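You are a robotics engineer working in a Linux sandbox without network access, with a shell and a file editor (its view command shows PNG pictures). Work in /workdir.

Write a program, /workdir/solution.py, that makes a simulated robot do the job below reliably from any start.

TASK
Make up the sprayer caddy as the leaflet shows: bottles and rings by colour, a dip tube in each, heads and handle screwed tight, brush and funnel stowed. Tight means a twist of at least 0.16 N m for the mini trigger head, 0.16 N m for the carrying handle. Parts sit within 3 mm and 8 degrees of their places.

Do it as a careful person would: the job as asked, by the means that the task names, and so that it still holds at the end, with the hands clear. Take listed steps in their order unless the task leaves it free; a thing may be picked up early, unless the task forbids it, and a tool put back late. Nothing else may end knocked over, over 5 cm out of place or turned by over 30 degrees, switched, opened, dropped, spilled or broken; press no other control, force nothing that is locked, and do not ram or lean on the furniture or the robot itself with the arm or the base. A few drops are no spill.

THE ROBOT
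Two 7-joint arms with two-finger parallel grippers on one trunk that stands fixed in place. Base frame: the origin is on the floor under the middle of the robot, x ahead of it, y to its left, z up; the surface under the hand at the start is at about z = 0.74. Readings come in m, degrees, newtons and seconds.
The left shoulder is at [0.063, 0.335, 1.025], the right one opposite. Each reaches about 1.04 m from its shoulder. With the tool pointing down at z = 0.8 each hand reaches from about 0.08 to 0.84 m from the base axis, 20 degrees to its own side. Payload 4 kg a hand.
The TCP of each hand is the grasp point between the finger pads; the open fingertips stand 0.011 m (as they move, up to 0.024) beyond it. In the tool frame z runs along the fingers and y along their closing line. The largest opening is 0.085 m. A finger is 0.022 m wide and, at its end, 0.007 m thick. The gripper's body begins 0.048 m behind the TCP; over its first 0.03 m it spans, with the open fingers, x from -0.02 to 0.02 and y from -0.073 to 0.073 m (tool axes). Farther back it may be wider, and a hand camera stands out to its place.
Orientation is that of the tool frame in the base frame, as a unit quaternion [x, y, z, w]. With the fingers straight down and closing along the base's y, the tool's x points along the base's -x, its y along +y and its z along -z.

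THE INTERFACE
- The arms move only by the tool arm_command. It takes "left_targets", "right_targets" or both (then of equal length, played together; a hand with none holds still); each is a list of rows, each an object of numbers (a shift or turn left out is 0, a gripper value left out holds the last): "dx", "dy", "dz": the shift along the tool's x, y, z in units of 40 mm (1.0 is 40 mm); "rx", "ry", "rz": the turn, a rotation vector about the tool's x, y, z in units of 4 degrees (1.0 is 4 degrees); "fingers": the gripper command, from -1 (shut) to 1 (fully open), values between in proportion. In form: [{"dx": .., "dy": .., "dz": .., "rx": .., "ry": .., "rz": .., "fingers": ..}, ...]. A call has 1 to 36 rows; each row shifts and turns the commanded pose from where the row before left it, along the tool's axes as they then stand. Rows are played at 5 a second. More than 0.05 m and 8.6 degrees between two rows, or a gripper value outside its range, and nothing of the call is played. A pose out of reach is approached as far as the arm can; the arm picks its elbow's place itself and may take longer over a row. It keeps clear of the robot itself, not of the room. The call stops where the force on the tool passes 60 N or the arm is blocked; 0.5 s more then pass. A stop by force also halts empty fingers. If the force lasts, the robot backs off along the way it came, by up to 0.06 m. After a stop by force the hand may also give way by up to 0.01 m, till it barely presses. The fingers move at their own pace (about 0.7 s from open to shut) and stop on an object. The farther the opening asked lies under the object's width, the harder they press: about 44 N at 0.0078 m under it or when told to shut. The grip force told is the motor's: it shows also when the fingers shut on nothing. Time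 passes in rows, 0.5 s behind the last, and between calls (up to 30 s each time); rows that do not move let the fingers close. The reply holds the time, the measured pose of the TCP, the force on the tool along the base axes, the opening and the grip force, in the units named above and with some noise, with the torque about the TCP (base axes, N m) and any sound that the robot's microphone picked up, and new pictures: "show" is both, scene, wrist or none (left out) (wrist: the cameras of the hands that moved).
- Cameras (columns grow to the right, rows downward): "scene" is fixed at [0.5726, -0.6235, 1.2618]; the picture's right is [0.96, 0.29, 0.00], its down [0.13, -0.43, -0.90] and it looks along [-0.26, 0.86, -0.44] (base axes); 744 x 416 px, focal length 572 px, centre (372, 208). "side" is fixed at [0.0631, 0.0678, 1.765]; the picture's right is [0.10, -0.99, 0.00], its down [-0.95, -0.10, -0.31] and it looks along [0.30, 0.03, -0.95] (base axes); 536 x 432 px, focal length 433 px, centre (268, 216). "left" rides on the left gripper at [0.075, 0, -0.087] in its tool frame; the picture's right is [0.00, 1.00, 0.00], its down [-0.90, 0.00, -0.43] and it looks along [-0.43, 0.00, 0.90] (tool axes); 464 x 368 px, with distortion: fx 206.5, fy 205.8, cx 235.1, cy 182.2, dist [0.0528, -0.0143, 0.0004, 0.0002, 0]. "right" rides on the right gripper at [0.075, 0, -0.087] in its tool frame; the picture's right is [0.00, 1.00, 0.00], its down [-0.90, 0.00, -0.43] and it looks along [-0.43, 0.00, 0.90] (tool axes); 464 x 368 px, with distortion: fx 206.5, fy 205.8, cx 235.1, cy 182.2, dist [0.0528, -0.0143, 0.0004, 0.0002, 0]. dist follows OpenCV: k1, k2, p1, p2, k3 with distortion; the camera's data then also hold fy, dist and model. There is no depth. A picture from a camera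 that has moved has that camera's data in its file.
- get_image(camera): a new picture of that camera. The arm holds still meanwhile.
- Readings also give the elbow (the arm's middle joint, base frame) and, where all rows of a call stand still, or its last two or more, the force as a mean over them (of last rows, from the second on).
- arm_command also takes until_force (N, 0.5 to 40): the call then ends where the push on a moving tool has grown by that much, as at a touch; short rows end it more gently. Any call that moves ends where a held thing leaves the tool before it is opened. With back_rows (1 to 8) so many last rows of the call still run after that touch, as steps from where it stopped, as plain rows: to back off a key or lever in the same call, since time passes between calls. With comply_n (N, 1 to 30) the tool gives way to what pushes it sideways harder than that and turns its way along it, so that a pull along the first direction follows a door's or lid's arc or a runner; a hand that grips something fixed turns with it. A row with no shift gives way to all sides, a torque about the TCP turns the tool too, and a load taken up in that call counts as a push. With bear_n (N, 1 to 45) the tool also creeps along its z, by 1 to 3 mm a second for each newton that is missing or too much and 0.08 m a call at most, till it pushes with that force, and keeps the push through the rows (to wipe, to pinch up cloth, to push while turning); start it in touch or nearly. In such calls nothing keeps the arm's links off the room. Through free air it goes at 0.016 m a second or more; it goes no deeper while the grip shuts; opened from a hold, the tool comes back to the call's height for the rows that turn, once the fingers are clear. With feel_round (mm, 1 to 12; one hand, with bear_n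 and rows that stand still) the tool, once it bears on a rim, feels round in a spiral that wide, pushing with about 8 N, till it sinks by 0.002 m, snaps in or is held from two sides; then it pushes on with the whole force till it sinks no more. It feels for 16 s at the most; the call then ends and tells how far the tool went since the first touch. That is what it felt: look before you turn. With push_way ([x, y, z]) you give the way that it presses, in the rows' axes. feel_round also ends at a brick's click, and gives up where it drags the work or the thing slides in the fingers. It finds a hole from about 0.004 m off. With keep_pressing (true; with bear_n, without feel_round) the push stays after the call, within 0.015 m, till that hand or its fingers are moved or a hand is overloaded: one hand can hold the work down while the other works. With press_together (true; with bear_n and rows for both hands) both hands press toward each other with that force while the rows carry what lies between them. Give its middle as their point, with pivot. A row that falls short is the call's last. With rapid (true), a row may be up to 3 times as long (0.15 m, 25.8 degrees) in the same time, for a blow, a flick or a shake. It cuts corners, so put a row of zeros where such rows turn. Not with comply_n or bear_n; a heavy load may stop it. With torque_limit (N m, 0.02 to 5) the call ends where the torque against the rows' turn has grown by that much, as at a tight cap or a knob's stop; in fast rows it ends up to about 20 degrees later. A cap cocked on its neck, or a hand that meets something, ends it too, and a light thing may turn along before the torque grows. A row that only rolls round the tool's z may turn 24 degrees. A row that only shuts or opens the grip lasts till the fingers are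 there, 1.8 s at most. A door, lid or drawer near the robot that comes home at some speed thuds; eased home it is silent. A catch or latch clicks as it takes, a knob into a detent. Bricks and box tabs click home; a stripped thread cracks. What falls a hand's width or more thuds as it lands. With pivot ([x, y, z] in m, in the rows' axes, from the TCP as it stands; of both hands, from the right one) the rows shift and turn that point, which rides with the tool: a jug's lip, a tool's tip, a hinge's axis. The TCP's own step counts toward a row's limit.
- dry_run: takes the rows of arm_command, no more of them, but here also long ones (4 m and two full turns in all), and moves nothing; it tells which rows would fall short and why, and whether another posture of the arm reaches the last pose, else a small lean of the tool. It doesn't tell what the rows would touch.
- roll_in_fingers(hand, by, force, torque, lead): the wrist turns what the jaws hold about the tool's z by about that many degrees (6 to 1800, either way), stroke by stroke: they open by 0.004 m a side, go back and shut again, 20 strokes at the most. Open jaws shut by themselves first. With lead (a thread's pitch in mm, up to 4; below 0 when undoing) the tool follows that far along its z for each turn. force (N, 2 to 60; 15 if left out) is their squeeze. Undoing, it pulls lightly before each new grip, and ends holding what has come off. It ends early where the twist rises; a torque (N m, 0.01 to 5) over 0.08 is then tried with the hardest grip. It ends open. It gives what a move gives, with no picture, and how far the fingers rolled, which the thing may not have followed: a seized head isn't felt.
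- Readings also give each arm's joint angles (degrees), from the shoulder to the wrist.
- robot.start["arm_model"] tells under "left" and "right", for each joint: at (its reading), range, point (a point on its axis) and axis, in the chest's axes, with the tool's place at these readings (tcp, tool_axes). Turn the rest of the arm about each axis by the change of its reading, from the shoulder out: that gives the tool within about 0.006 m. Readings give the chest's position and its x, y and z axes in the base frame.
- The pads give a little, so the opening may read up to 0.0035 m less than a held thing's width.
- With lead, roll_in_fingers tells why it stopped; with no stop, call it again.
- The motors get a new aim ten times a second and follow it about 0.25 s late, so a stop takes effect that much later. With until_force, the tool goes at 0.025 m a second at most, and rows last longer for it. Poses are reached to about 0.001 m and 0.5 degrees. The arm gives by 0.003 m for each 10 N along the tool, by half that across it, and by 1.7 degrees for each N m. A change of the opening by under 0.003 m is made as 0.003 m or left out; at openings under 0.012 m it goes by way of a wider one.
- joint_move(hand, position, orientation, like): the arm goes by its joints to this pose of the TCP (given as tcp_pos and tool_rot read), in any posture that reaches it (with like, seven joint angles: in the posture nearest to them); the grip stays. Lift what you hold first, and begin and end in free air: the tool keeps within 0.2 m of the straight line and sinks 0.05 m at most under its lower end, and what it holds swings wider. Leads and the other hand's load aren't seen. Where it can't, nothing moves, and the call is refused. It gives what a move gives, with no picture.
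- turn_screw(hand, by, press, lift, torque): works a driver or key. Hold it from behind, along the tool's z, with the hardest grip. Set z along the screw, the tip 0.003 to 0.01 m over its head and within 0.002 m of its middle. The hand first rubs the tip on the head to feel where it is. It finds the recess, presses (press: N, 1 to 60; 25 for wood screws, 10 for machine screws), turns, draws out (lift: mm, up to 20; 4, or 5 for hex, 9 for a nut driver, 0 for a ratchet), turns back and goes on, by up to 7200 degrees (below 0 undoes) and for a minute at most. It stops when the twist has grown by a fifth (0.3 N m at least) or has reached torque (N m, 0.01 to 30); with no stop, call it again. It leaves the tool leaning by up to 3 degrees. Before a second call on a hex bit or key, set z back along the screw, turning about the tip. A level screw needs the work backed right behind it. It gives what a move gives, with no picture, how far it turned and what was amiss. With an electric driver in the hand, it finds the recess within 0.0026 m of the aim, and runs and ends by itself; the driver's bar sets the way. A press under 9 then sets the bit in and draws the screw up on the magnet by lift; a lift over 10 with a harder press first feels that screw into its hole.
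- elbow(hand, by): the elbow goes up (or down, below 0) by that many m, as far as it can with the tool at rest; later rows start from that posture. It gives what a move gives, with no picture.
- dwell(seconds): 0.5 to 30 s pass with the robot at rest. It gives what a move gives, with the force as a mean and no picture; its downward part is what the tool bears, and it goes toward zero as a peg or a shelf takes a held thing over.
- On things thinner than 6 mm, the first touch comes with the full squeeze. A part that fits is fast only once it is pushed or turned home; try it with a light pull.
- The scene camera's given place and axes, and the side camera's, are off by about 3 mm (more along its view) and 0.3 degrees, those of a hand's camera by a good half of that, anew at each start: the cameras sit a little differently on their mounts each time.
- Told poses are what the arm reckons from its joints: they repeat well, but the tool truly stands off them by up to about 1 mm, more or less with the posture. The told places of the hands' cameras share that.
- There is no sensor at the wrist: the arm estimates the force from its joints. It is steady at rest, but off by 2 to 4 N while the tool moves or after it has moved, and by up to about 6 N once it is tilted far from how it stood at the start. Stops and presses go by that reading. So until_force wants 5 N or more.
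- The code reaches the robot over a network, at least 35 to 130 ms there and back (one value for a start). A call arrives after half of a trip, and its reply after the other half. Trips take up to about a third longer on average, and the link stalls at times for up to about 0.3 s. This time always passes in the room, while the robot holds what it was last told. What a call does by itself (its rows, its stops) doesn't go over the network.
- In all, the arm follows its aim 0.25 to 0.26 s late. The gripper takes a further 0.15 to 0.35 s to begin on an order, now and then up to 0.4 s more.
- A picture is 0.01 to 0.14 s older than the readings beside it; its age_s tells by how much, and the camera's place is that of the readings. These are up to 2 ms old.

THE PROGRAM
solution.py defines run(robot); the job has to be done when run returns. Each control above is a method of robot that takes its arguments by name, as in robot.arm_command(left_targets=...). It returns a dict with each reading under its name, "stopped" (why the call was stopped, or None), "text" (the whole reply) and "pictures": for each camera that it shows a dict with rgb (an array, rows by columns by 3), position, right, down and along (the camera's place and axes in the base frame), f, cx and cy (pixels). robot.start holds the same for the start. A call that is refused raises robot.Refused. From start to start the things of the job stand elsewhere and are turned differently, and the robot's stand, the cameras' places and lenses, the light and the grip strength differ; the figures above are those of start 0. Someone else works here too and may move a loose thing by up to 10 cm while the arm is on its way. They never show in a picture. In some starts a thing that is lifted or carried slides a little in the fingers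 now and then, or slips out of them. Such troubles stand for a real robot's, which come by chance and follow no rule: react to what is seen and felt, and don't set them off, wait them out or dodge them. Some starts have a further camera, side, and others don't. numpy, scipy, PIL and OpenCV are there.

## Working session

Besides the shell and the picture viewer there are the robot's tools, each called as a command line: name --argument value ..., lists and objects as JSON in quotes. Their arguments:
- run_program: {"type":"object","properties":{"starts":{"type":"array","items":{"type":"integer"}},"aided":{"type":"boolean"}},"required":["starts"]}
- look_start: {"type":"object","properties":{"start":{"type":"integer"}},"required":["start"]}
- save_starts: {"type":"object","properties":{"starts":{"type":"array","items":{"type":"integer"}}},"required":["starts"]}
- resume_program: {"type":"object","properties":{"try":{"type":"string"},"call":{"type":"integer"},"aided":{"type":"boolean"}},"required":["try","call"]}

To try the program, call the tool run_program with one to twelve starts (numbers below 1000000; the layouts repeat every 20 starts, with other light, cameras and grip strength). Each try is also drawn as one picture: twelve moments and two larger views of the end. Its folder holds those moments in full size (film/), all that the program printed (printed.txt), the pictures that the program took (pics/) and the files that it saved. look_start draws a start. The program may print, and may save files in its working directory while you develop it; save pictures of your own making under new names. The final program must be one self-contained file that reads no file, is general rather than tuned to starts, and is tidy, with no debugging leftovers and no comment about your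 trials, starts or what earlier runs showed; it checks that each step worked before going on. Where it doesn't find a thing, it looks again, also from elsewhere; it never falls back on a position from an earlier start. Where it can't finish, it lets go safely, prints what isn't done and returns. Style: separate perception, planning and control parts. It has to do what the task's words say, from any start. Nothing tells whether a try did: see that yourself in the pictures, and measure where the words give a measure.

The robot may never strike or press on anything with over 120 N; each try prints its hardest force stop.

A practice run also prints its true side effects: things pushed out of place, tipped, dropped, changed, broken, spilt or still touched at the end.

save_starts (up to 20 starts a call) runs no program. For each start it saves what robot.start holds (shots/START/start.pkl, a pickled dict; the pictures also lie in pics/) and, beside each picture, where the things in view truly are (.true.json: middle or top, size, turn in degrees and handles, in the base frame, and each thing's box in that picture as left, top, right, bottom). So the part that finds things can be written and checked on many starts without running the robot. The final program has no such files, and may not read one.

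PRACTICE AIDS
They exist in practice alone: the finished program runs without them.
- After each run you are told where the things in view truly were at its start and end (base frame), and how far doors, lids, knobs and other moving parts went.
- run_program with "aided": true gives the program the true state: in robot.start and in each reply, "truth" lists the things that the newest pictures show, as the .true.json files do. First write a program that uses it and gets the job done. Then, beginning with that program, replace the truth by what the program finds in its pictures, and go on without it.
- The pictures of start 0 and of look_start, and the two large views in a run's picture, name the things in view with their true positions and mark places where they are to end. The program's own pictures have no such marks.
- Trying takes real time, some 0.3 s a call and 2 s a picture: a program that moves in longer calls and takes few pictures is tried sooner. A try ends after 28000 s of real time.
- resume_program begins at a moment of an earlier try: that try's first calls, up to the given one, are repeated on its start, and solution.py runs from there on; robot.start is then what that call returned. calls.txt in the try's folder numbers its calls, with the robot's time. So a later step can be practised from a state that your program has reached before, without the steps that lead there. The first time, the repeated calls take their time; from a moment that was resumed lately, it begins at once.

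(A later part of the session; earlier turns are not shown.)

```bash
cd /workdir && cat src/c1_vision.py src/c2_find.py
```

```text
# ======================================================================================
# Perception: pictures
# ======================================================================================

TABLE = 0.74


def ramp(values, start, end):
    return np.clip((values - start) / (end - start), 0, 1)


def sample(image, pixels):
    """Bilinear values of an image at (..., 2) pixel positions."""
    flat = pixels.reshape(-1, 2).astype(np.float32)
    padded = np.vstack([flat, np.zeros((-len(flat) % 256, 2), np.float32)]).reshape(-1, 256, 2)
    values = cv2.remap(image, padded, None, cv2.INTER_LINEAR, borderMode=cv2.BORDER_REPLICATE)
    return values.reshape(-1, *image.shape[2:])[:len(flat)].reshape(pixels.shape[:-1] + image.shape[2:])


class View:
    """A picture with its camera's pose and the state of both hands when it was taken."""

    # Tones with a hue: middle and half width of the hue in degrees, and the saturation from which they count.
    HUES = dict(red=(2, 10, 0.35), orange=(21, 9, 0.70), wood=(29, 10, 0.33), yellow=(49, 9, 0.40),
                green=(126, 28, 0.20), teal=(178, 20, 0.30), blue=(221, 18, 0.30))

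    def __init__(self, picture, mount_error, hand, tools, openings, table_colour=None):
        self.rgb = picture["rgb"]
        self.size = np.array(self.rgb.shape[1::-1])
        axes = orthonormal(np.array([picture["right"], picture["down"], picture["along"]]).T)
        self.pose = pose(picture["position"], axes) @ mount_error
        self.focal = np.array([picture["f"], picture.get("fy", picture["f"])])
        self.middle = np.array([picture["cx"], picture["cy"]]) - 0.5
        self.distortion = np.array(picture.get("dist", np.zeros(5)), float)
        self.hand, self.tools, self.openings = hand, dict(tools), dict(openings)
        self.table_colour = self._measure_table(table_colour)
        self._tones = {}

    @property
    def eye(self):
        return self.pose[:3, 3]

    def project(self, points):
        """Pixel positions and depths of points given in the base frame."""
        local = (points - self.eye) @ self.pose[:3, :3]
        depth = local[..., 2]
        xy = local[..., :2] / np.maximum(depth, 0.01)[..., None]
        r2 = np.minimum(np.sum(xy * xy, axis=-1, keepdims=True), 2.5)
        k1, k2, p1, p2 = self.distortion[:4]
        xy = xy * (1 + r2 * (k1 + k2 * r2) + 2 * (xy @ [[p2], [p1]])) + r2 * [p2, p1]
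        return xy * self.focal + self.middle, depth

    def covers(self, pixels, depth, border=2):
        return (depth > 0.02) & np.all((pixels > border) & (pixels < self.size - 1 - border), axis=-1)

    def placed(self, thing):
        """The thing's pose in the base frame at the time of the picture."""
        return self.tools[thing.hand] @ thing.pose if thing.hand else thing.pose

    @cached_property
    def grippers(self):
        return [Thing("gripper", hand_shape(round(self.openings[hand], 3), hand != self.hand), np.eye(4), hand=hand)
                for hand in self.tools]

    def hidden(self, points, things, slack=0.35 * MM):
        """Which points lie behind one of the things."""
        hidden = np.zeros(len(points), bool)
        for thing in things:
            back = invert(self.placed(thing))
            eye, local = carry(back, self.eye), carry(back, points)
            rays = local - eye
            share = np.clip(rays @ (thing.shape.centre - eye) / np.sum(rays * rays, axis=1), 0, 1)
            near = np.linalg.norm(eye + share[:, None] * rays - thing.shape.centre, axis=1) < thing.shape.radius
            near &= ~hidden
            if near.any():
                hidden[near] = thing.shape.hides(eye, local[near], slack)
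        return hidden

    def silhouette(self, things, tones=None, grow=2):
        """The pixels that the things cover; with tones, only their solids of these tones."""
        mask = np.zeros(self.rgb.shape[:2], np.uint8)
        for thing in things:
            for solid in thing.shape.faces:
                if tones is None or solid.tone in tones:
                    pixels, depth = self.project(carry(self.placed(thing), solid.corners))
                    if depth.min() > 0.012:
                        cv2.fillConvexPoly(mask, cv2.convexHull(np.round(pixels).astype(np.int32)), 1)
        return cv2.dilate(mask, np.ones((2 * grow + 1,) * 2, np.uint8)) > 0

    @cached_property
    def masked(self):
        return self.silhouette(self.grippers, grow=3)

    def _measure_table(self, before):
        """The colour of the bare table, which is the white balance of this picture."""
        points = box(np.arange(0.3, 0.72, 0.006), np.arange(-0.25, 0.47, 0.006), [TABLE])
        pixels, depth = self.project(points)
        pixels = pixels[self.covers(pixels, depth)].astype(int)
        pixels = pixels[~self.masked[pixels[:, 1], pixels[:, 0]]]
        colours = np.log(self.rgb[pixels[:, 1], pixels[:, 0]] + 4.0)
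        colours = colours[np.ptp(colours, axis=1) < 0.5]
        if len(colours) < 300:
            return before if before is not None else np.median(self.rgb, axis=(0, 1))
        colour = np.median(colours, axis=0) if before is None else np.log(before + 4.0)
        for _ in range(3):
            offsets = colours - colour
            alike = offsets[(np.ptp(offsets, axis=1) < 0.09) & (np.abs(offsets.mean(axis=1)) < 0.45)]
            if len(alike) > 150:
                colour = colour + np.median(alike, axis=0)
        return np.exp(colour) - 4.0

    def _hue_saturation_value(self):
        return cv2.split(cv2.cvtColor((self.rgb / self.table_colour).astype(np.float32), cv2.COLOR_RGB2HSV))

    def _table_level(self, saturation, value):
        """The brightness of the table round each pixel, shadows and all."""
        small = value[2::4, 2::4]
        plain = (saturation[2::4, 2::4] < 0.12) & (small > 0.7) & (small < 1.55) & ~self.masked[2::4, 2::4]
        level = np.full_like(small, 2.0)
        for _ in range(4):
            weight = (plain & (small < 1.18 * level)).astype(np.float32)
            total, count = (cv2.GaussianBlur(layer, (0, 0), 6) for layer in (small * weight, weight))
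            level = (total + 0.02) / (count + 0.02)
        return cv2.resize(level, tuple(self.size))

    def tone(self, name):
        """How well each pixel fits a tone, from 0 to 255."""
        if name not in self._tones:
            hue, saturation, value = self._hue_saturation_value()
            if name in self.HUES:
                middle, width, least = self.HUES[name]
                fit = (ramp(np.abs(wrap(hue - middle)), width + 4, width - 3)
                       * ramp(saturation, least - 0.1, least + 0.08) * ramp(value, 0.12, 0.25))
                if name == "wood":
                    fit *= ramp(saturation, 0.9, 0.78)
                fit = cv2.morphologyEx(fit.astype(np.float32), cv2.MORPH_CLOSE, np.ones((3, 3), np.uint8))
            elif name == "milky":
                fit = (0.55 * self.tone("pale") + 0.45 * self.tone("white")) / 255
            elif name == "pale":
                fit = ramp(value, 0.5, 0.8) * ramp(saturation, 0.35, 0.2)
            elif name == "print":
                paper = cv2.morphologyEx(cv2.blur(value, (3, 3)), cv2.MORPH_CLOSE, np.ones((61, 61), np.uint8))
                fit = ramp(cv2.blur(value, (5, 5)) / np.maximum(paper, 0.8), 0.85, 0.65)
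            elif name == "white":
                fit = ramp(value / self._table_level(saturation, value), 1.03, 1.25) * ramp(saturation, 0.3, 0.18)
            else:
                fit = ramp(value, *((0.55, 0.38) if name == "black" else (0.7, 0.3))) * ramp(saturation * value, 0.2, 0.12)
            self._tones[name] = (255 * fit).astype(np.uint8)
        return self._tones[name]


# ======================================================================================
# Perception: fitting the edges of models to pictures
# ======================================================================================

def visible_edges(view, thing, others, step=2.5):
    """Points along the thing's visible edges: place, pixel, outward normal in the picture, depth and tone."""
    T = view.placed(thing)
    edges, owners, sharp = thing.shape.edges
    to_eye = unit(carry(invert(T), view.eye) - edges[:, 0])
    facing = np.einsum("nkj,nj->nk", edges[:, 2:], to_eye)
    outline = facing[:, 0] * facing[:, 1] < 0
    keep = outline | (sharp & (facing.min(axis=1) > 0.1))
    edges, owners, outline, facing = edges[keep], owners[keep], outline[keep], facing[keep]
    starts, ends = carry(T, edges[:, 0]), carry(T, edges[:, 1])
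    lengths = np.linalg.norm(view.project(ends)[0] - view.project(starts)[0], axis=1).clip(0, 400)
    limits = np.r_[0, np.cumsum(lengths)]
    step = max(step, limits[-1] / 600)
    marks = np.arange(step / 2, limits[-1], step)
    index = np.searchsorted(limits, marks) - 1
    along = (ends - starts)[index]
    points = starts[index] + along * ((marks - limits[index]) / lengths[index])[:, None]
    pixels, depth = view.project(points)
    normals = unit(view.project(points + 0.2 * MM * unit(along))[0] - pixels) @ [[0, 1], [-1, 0]]
    outward = np.sum(edges[:, 2:] * np.abs(facing[:, ::-1, None]), axis=1)[index] @ T[:3, :3].T
    normals *= np.sign(np.sum((view.project(points + 0.2 * MM * unit(outward))[0] - pixels) * normals, axis=1) + 1e-9)[:, None]
    keep = view.covers(pixels, depth, 4)
    keep[keep] = ~view.hidden(points[keep], [thing])
    keep[keep] = ~view.hidden(points[keep], [other for other in others if other is not thing])
    if thing.kind != "fingers":
        keep[keep] = ~view.hidden(points[keep], view.grippers, slack=-1 * MM)
    else:
        local = carry(invert(T), points)
        keep &= (local[:, 2] > thing.shape.low[2] + 0.1 * MM) | (local[:, 0] > thing.shape.high[0] - 0.1 * MM)
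    if not thing.hand:
        keep &= points[:, 2] > TABLE - 3 * MM
    tones = np.array([face.tone for face in thing.shape.faces], object)[owners]
    is_mark = owners >= len(thing.shape.solids)
    tones[~outline & ~is_mark] = None
    return points[keep], pixels[keep], normals[keep], depth[keep], tones[index][keep]


def edge_candidates(view, pixels, normals, tones, reach):
    """Offsets along the normals, in pixels, where the picture has an edge, and how much each one counts."""
    offsets = np.arange(-reach - 1.5, reach + 1.6, 0.5)
    line = pixels[:, None] + offsets[:, None] * normals[:, None]
    beside = (normals @ [[0, 1], [-1, 0]])[:, None]
    image = view.rgb.astype(np.float32)
    profile = sum(sample(image, line + k * beside) for k in (-1, 0, 1)) / 3
    contrast = np.linalg.norm(profile[:, 3:] - profile[:, :-3], axis=2)
    before, peak, after = contrast[:, :-2], contrast[:, 1:-1], contrast[:, 2:]
    places = (offsets[:-3] + 0.75)[1:-1] + 0.25 * np.clip((after - before) / np.maximum(2 * peak - before - after, 1e-6), -1, 1)
    relative = peak / (profile.mean(axis=2)[:, 2:-3] + 40)
    weights = np.where((peak > before) & (peak >= after), ramp(relative, 0.025, 0.16), 0)
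    neighbours = cv2.dilate(peak.astype(np.float32), np.ones((1, 11), np.uint8))
    weights *= ramp(peak / np.maximum(neighbours, 1e-6), 0.15, 0.6)
    best = np.argsort(-weights, axis=1)[:, :5]
    places, weights = np.take_along_axis(places, best, 1), np.take_along_axis(weights, best, 1)
    drop = np.zeros_like(weights)
    for tone in set(tones) - {None}:
        rows = tones == tone
        spots = pixels[rows, None] + places[rows, :, None] * normals[rows, None]
        inside, outside = (sample(view.tone(tone), spots + k * normals[rows, None]) / 255 for k in (-1.7, 1.7))
        drop[rows] = inside - outside
    return places, weights * np.interp(drop, [-0.5, 0, 0.5], [0.15, 0.45, 1.0])


@dataclass(eq=False)
class Unknown:
    """A thing whose pose is sought, with the spread (mm and degrees, along its frame's parent axes) it may have."""
    thing: Thing
    shift: tuple
    tilt: tuple
    pivot: np.ndarray = None
    support: float = 0.0      # share of its visible edges that the pictures bear out
    seen: int = 0             # number of visible edge points
    per_view: dict = field(default_factory=dict)


def nudge(T, change, pivot):
    R = Rotation.from_rotvec(change[3:]).as_matrix()
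    return pose(pivot + R @ (T[:3, 3] - pivot) + change[:3], R @ T[:3, :3])


def fit_edges(unknowns, views, others=(), floating=(), blurs=(3.0, 2.0, 1.3, 0.9, 0.7)):
    """Moves the unknowns' things so that their edges meet the pictures' edges.

    The cameras of the floating views may move a little too, so that these only tell how the things stand to each other.
    """
    floating = list(floating)
    things = [unknown.thing for unknown in unknowns]
    others = things + [other for other in others if other not in things]
    spreads = [np.r_[np.broadcast_to(u.shift, 3) * MM, np.radians(np.broadcast_to(u.tilt, 3))] for u in unknowns]
    spreads += [np.r_[[1.5 * MM] * 3, [np.radians(0.15)] * 3]] * len(floating)
    prior = np.concatenate(spreads) ** -2.0
    moved = np.zeros(len(prior))
    pivots = [u.thing.centre if u.pivot is None else np.array(u.pivot, float) for u in unknowns]
    for blur in blurs:
        blocks = []
        for (k, unknown), view in itertools.product(enumerate(unknowns), views):
            thing = unknown.thing
            points, pixels, normals, depth, tones = visible_edges(view, thing, others)
            if not len(points):
                continue
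            rays = (pixels - view.middle) / view.focal
            pull = np.c_[normals, -np.sum(normals * rays, axis=1)] @ view.pose[:3, :3].T * (view.focal[0] / depth)[:, None]
            parent = view.tools[thing.hand] if thing.hand else np.eye(4)
            J = np.zeros((len(points), len(prior)))
            J[:, 6 * k:6 * k + 3] = pull @ parent[:3, :3]
            J[:, 6 * k + 3:6 * k + 6] = np.cross(points - carry(parent, pivots[k]), pull) @ parent[:3, :3]
            if view in floating and thing.hand != view.hand:
                v = 6 * (len(unknowns) + floating.index(view))
                J[:, v:v + 6] = -np.hstack([pull, np.cross(points - view.eye, pull)])
            blocks.append((unknown, view, J, *edge_candidates(view, pixels, normals, tones, np.ceil(2.5 * blur))))
        if not blocks:
            break
        J, places, weights = (np.vstack([block[i] for block in blocks]) for i in (2, 3, 4))
        change = np.zeros(len(prior))
        for _ in range(6):
            odds = weights * np.exp(-0.5 * ((places - (J @ change)[:, None]) / blur) ** 2)
            total = odds.sum(axis=1)
            target = np.sum(odds * places, axis=1) / np.maximum(total, 1e-9)
            weighted = J.T * total / (total + 0.12) / (0.5 + 0.6 * blur) ** 2
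            change = np.linalg.solve(weighted @ J + np.diag(prior), weighted @ target - prior * moved)
        moved += change
        for k, thing in enumerate(things):
            thing.pose = nudge(thing.pose, change[6 * k:6 * k + 6], pivots[k])
            pivots[k] = pivots[k] + change[6 * k:6 * k + 3]
        for k, view in enumerate(floating, len(things)):
            view.pose = nudge(view.pose, change[6 * k:6 * k + 6], view.eye)
    for unknown in unknowns:
        unknown.per_view = {}
    for unknown, view, J, places, weights in blocks:
        met = ramp(weights, 0.03, 0.3) * np.exp(-0.5 * ((places - (J @ change)[:, None]) / 0.8) ** 2)
        unknown.per_view[view] = (met.max(axis=1).mean(), len(met))
    for unknown in unknowns:
        unknown.seen = sum(count for _, count in unknown.per_view.values())
        unknown.support = sum(share * count for share, count in unknown.per_view.values()) / max(unknown.seen, 1)


# ======================================================================================
# Perception: finding things
# ======================================================================================

def table_profile(views, xs, ys):
    """Each view's log colours on a grid over the table top; NaN where the view does not show it."""
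    points = box(xs, ys, [TABLE])
    grids = []
    for view in views:
        pixels, depth = view.project(points)
        colours = np.log(sample(cv2.GaussianBlur(view.rgb.astype(np.float32), (0, 0), 0.8), pixels) + 12)
        colours[~view.covers(pixels, depth) | (sample(view.masked.astype(np.float32), pixels) > 0)] = np.nan
        grids.append(colours.reshape(len(xs), len(ys), 3))
    return np.array(grids)


def typical(samples):
    """For each row, the median of its valid samples, or 0 where there are too few."""
    return np.array([np.median(row[np.isfinite(row)]) if np.isfinite(row).sum() > 25 else 0.0 for row in samples])


def mount_error(views):
    """How a hand's camera sits off its told place, from where its pictures show the hand's own fingers."""
    first = views[0]
    fingers = Thing("fingers", pads_shape(first.openings[first.hand]), np.eye(4), hand=first.hand)
    fit_edges([Unknown(fingers, 2.0, 0.02, pivot=CAMERA[:3, 3])], views, blurs=(4, 3, 2, 1.3, 0.9, 0.7))
    camera = invert(first.tools[first.hand]) @ first.pose
    return invert(camera) @ invert(fingers.pose) @ camera


def find_wall(views):
    """The y of the wall on the left, from the dark line at its foot; None if no such line shows."""
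    ys = np.arange(0.36, 0.76, 0.002)
    grids = table_profile(views, np.arange(0.3, 0.85, 0.005), ys).mean(axis=3)
    valleys = np.minimum(grids[..., 16:], grids[..., :-16]) - grids[..., 8:-8]
    depths = typical(valleys.reshape(-1, len(ys) - 16).T)
    return ys[np.argmax(depths) + 8] if depths.max() > 0.025 else None


class Evidence:
    """What some views say for or against each tone, leaving out what known things account for."""

    def __init__(self, views, known):
        self.views, self.known = list(views), list(known)
        self._maps = {}

    def only(self, views):
        part = Evidence(views, self.known)
        part._maps = self._maps
        return part

    def map(self, view, tone):
        """From -1 (not that tone) to 1 for each pixel; 0 where the pixel tells nothing."""
        if (view, tone) not in self._maps:
            values = view.tone(tone).astype(np.float32) / 255
            values = values * 1.6 - 0.6 if tone == "white" else values * 2 - 1
            alike = {"black", "dark"} if tone in ("black", "dark") else None if tone == "print" else {tone}
            backdrops = [thing for thing in self.known if thing.kind == "leaflet"]
            explained = view.silhouette(self.known, alike) | view.silhouette(backdrops)
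            if tone == "orange":
                values[view.silhouette(self.known, {"wood"}) & (values < 0.9)] = -0.5
            values[explained] = np.minimum(values[explained], 0)
            values[view.masked] = 0
            self._maps[view, tone] = values
        return self._maps[view, tone]

    def layer(self, tone, height, xs, ys):
        """The views' mean evidence for a tone on a level grid."""
        points = box(xs, ys, [height])
        total, count = np.zeros(len(points), np.float32), np.zeros(len(points), np.float32)
        for view in self.views:
            pixels, depth = view.project(points)
            values = sample(self.map(view, tone), pixels) * view.covers(pixels, depth)
            total += values
            count += values != 0
        return ((total - 0.5) / (count + 0.5)).reshape(len(xs), len(ys))

    def match(self, thing, poses):
        """For each pose, how well the thing's tones meet the pictures (-1 to 1), and how much of it was seen."""
        skin = thing.shape.skin
        total, seen = np.zeros((2, len(skin), len(poses)))
        for view in self.views:
            placed = view.tools[thing.hand] @ poses if thing.hand else poses
            R, t = placed[:, :3, :3], placed[:, :3, 3]
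            sight = np.argmax((np.einsum("nji,nj->ni", R, view.eye - t) - thing.shape.centre) @ Shape.SIGHTS.T, axis=1)
            for k, (tone, (points, areas)) in enumerate(skin.items()):
                world = points @ R.transpose(0, 2, 1) + t[:, None]
                pixels, depth = view.project(world)
                share = areas[sight] * view.covers(pixels, depth)
                if not share.any():
                    continue
                if len(poses) == 1:
                    share[0] *= ~view.hidden(world[0], self.known)
                values = sample(self.map(view, tone), pixels)
                total[k] += np.sum(share * np.where(share > 0, values, np.maximum(values, 0)), axis=1)
                seen[k] += np.sum(np.maximum(share, 0) * np.where(values == 0, 0.3, 1), axis=1)
        return all_of(total / (seen + 0.2)) - 0.1 / (seen.mean(axis=0) + 0.2), seen.mean(axis=0)


def all_of(scores):
    """Joins the scores of several tones so that none of them may be missing."""
    return 0.6 * np.mean(scores, axis=0) + 0.4 * np.min(scores, axis=0)


def resting_poses(kind, shape, floor):
    """Poses in which the shape rests on a floor, with its centre over the origin."""
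    poses = []
    for up in KINDS[kind].ups:
        turns = KINDS[kind].turns
        period = 360 if abs(up[2]) < 0.999 else 360 / turns if turns else 1
        step = np.clip(np.degrees(0.008 / shape.radius) * (1.7 if kind == "head" else 1), 3, 30)
        for yaw in np.arange(0, period, step):
            R = turn(Z, yaw) @ swing(up, Z)
            poses.append(pose([*-(R @ shape.centre)[:2], floor - (shape.corners @ R[2]).min()], R))
    return np.array(poses)


def propose(evidence, thing, poses, area, count):
    """Slides each pose over the area and returns the placings that the evidence favours most."""
    cell = np.clip(thing.shape.radius / 20, 4 * MM, 10 * MM)
    rim = int(1.1 * thing.shape.radius / cell) + 3
    xs, ys = (np.arange(low - rim * cell, high + rim * cell, cell) for low, high in area.T)
    rows, columns = len(xs) - 2 * rim, len(ys) - 2 * rim
    layers, found = {}, []
    for T in poses:
        from_above = Shape.SIGHTS @ T[2, :3] > 0.75
        votes = np.zeros((len(thing.shape.skin), rows, columns), np.float32)
        for k, (tone, (points, areas)) in enumerate(thing.shape.skin.items()):
            weights = areas[from_above].mean(axis=0)
            count_here = 10 + 50 // len(votes)
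            marks = (np.arange(count_here) + 0.5) * np.abs(weights).sum() / count_here
            chosen = np.searchsorted(np.cumsum(np.abs(weights)), marks)
            for point, inside in zip(carry(T, points[chosen]), weights[chosen] > 0):
                level = round(max(point[2], TABLE) / (2 * cell))
                if (tone, level) not in layers:
                    layer = evidence.layer(tone, level * 2 * cell, xs, ys)
                    layers[tone, level] = {True: layer, False: -np.maximum(layer, 0)}
                i, j = np.round(point[:2] / cell).astype(int) + rim
                votes[k] += layers[tone, level][inside][i:i + rows, j:j + columns]
            votes[k] /= max(1, np.sum(weights[chosen] > 0))
        votes = all_of(votes)
        peaks = np.argwhere((votes == cv2.dilate(votes, np.ones((7, 7), np.uint8))) & (votes > -0.9))
        for i, j in peaks[np.argsort(-votes[tuple(peaks.T)])[:8]]:
            found.append((votes[i, j], shifted(T, [xs[i + rim], ys[j + rim], 0])))
    found.sort(key=lambda entry: -entry[0])
    return np.array([T for _, T in found[:count]]).reshape(-1, 4, 4)


def difference(thing, A, B):
    """How far the thing's surface moves, at most, between two poses; turns that cannot be seen do not count."""
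    turns, shape = KINDS[thing.kind].turns, thing.shape
    if not turns:
        ends = np.array([[0, 0, shape.low[2]], [0, 0, shape.high[2]]])
        return np.linalg.norm(carry(A, ends) - carry(B, ends), axis=1).max()
    corners = box(*np.c_[shape.low, shape.high])
    return min(np.linalg.norm(carry(A, corners) - carry(B @ pose(rotation=turn(Z, 360 * k / turns)), corners), axis=1).max()
               for k in range(turns))


def distinct(thing, poses, apart, count):
    """The first poses that differ from all those before them."""
    kept = []
    for T in poses:
        if all(difference(thing, T, other) > apart for other in kept):
            kept.append(T)
            if len(kept) == count:
                break
    return np.array(kept).reshape(-1, 4, 4)


def jitter(thing, poses, shift, tilt, random):
    """The poses, each moved at random and turned about the thing's centre."""
    spins = Rotation.from_rotvec(np.radians(tilt) * random.normal(size=(len(poses), 3))).as_matrix()
    centres = poses[:, :3, :3] @ thing.shape.centre + poses[:, :3, 3]
    moved = poses.copy()
    moved[:, :3, :3] = spins @ poses[:, :3, :3]
    moved[:, :3, 3] = centres - moved[:, :3, :3] @ thing.shape.centre + np.multiply(shift, MM) * random.normal(size=centres.shape)
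    return moved


def climb(evidence, thing, poses, shift, tilt, rounds=6, tries=14):
    """Improves each pose's match by ever smaller random steps; the best come first."""
    random = np.random.default_rng(1)
    for scale in np.geomspace(1, 0.25, rounds):
        trials = jitter(thing, np.repeat(poses, tries, axis=0), scale * np.array(shift), scale * np.array(tilt), random)
        trials[::tries] = poses
        scores = evidence.match(thing, trials)[0]
        if not thing.hand:
            lowest = (trials[:, 2, :3] @ thing.shape.corners.T).min(axis=1) + trials[:, 2, 3]
            scores -= 40 * np.maximum(TABLE - 1 * MM - lowest, 0)
        scores = scores.reshape(-1, tries)
        poses = trials.reshape(-1, tries, 4, 4)[np.arange(len(poses)), scores.argmax(axis=1)]
    return poses[np.argsort(-scores.max(axis=1))]


@dataclass
class Sighting:
    thing: Thing
    match: float = -1.0     # of its tones
    support: float = 0.0    # of its edges
    in_sight: bool = False  # whether the views show enough of its place to tell

    @property
    def quality(self):
        return 0.4 * self.match + 0.6 * self.support

    @property
    def credible(self):
        return self.support >= 0.53 or (self.support >= 0.42 and self.match >= 0.15)


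def examine(evidence, thing, shift, tilt, blurs=(3.0, 2.0, 1.3, 0.9, 0.7)):
    """Fits the thing's edges from where it is thought to be, and judges the result."""
    unknown = Unknown(thing, shift, tilt)
    fit_edges([unknown], evidence.views, evidence.known, blurs=blurs)
    match, seen = evidence.match(thing, thing.pose[None])
    return Sighting(thing, match[0], unknown.support * min(1, unknown.seen / 30), unknown.seen >= 30 and seen[0] > 0.3)


def freedom(thing):
    """How far (mm) and about which axes (degrees) a resting thing may differ from a rough pose."""
    spread = min(12, np.degrees(0.005 / thing.shape.radius))
    if thing.pose[2, 2] > 0.995 and thing.kind != "head":
        return (3, 3, 0.7), (0.01, 0.01, spread)
    return (3, 3, 3), (spread if thing.kind in ("head", "funnel") else spread / 2,) * 3


def polish(evidence, sighting, shift, tilt, tries=3):
    """Starts the fit anew from nearby poses, in case it stuck short of the best one."""
    random = np.random.default_rng(2)
    rolls = (0, 18, -18) if sighting.thing.kind == "head" else (0,)
    for k in range(len(rolls) + tries):
        thing = sighting.thing
        if k < len(rolls):
            T = thing.pose @ pose(rotation=turn(Z, rolls[k]))
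        else:
            T = jitter(thing, thing.pose[None], shift, tilt, random)[0]
        sighting = max(sighting, examine(evidence, thing.at(T, thing.hand), shift, tilt), key=lambda option: option.quality)
    return sighting


def is_vacant(thing, poses, known):
    """For each pose, whether no known thing is there already."""
    centres = poses[:, :3, :3] @ thing.shape.centre + poses[:, :3, 3]
    vacant = np.ones(len(poses), bool)
    for other in known if len(poses) else ():
        if not other.hand:
            vacant &= other.shape.distance(carry(invert(other.pose), centres)) > -2 * MM
            vacant &= (other.kind != thing.kind) | (np.linalg.norm(centres - other.centre, axis=1) > 15 * MM)
    return vacant


def search(views, known, kind, colour=None, area=None, floors=(TABLE,), guesses=(), count=1):
    """The best sighting of a kind of thing that rests in the area or at one of the guessed poses."""
    thing = make(kind, np.eye(4), colour)
    evidence = Evidence(views, known)

    def around(T):
        return evidence.only(view for view in views if view.covers(*view.project(carry(T, thing.shape.centre)), border=-60))

    poses = np.vstack([resting_poses(kind, thing.shape, floor) for floor in floors])
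    if kind == "leaflet":
        poses = poses[poses[:, 0, 0] > 0.85]
    poses = propose(evidence, thing, poses, area, 600 * count)
    many = dict(head=6, funnel=2).get(kind, 1)
    poses = poses[is_vacant(thing, poses, known)]
    poses = poses[np.argsort(-evidence.match(thing, poses)[0])] if len(poses) else poses
    poses = distinct(thing, poses[:200 * count], max(15 * MM, 0.2 * thing.shape.radius), 5 * many * count)
    poses = [climb(around(T), thing, T[None], *freedom(thing.at(T)))[0] for T in poses]
    poses.sort(key=lambda T: -around(T).match(thing, np.array([T, T]))[0][0])
    sightings = [examine(around(T), thing.at(T), *freedom(thing.at(T))) for T in poses[:(2 + many) * count] + list(guesses)]
    best = max(sightings, key=lambda sighting: (sighting.credible, sighting.quality), default=Sighting(thing))
    if best.in_sight:
        best = polish(around(best.thing.pose), best, *freedom(best.thing), tries=4 * (many > 1) * (1 + (best.support < 0.62)))
    return best
```

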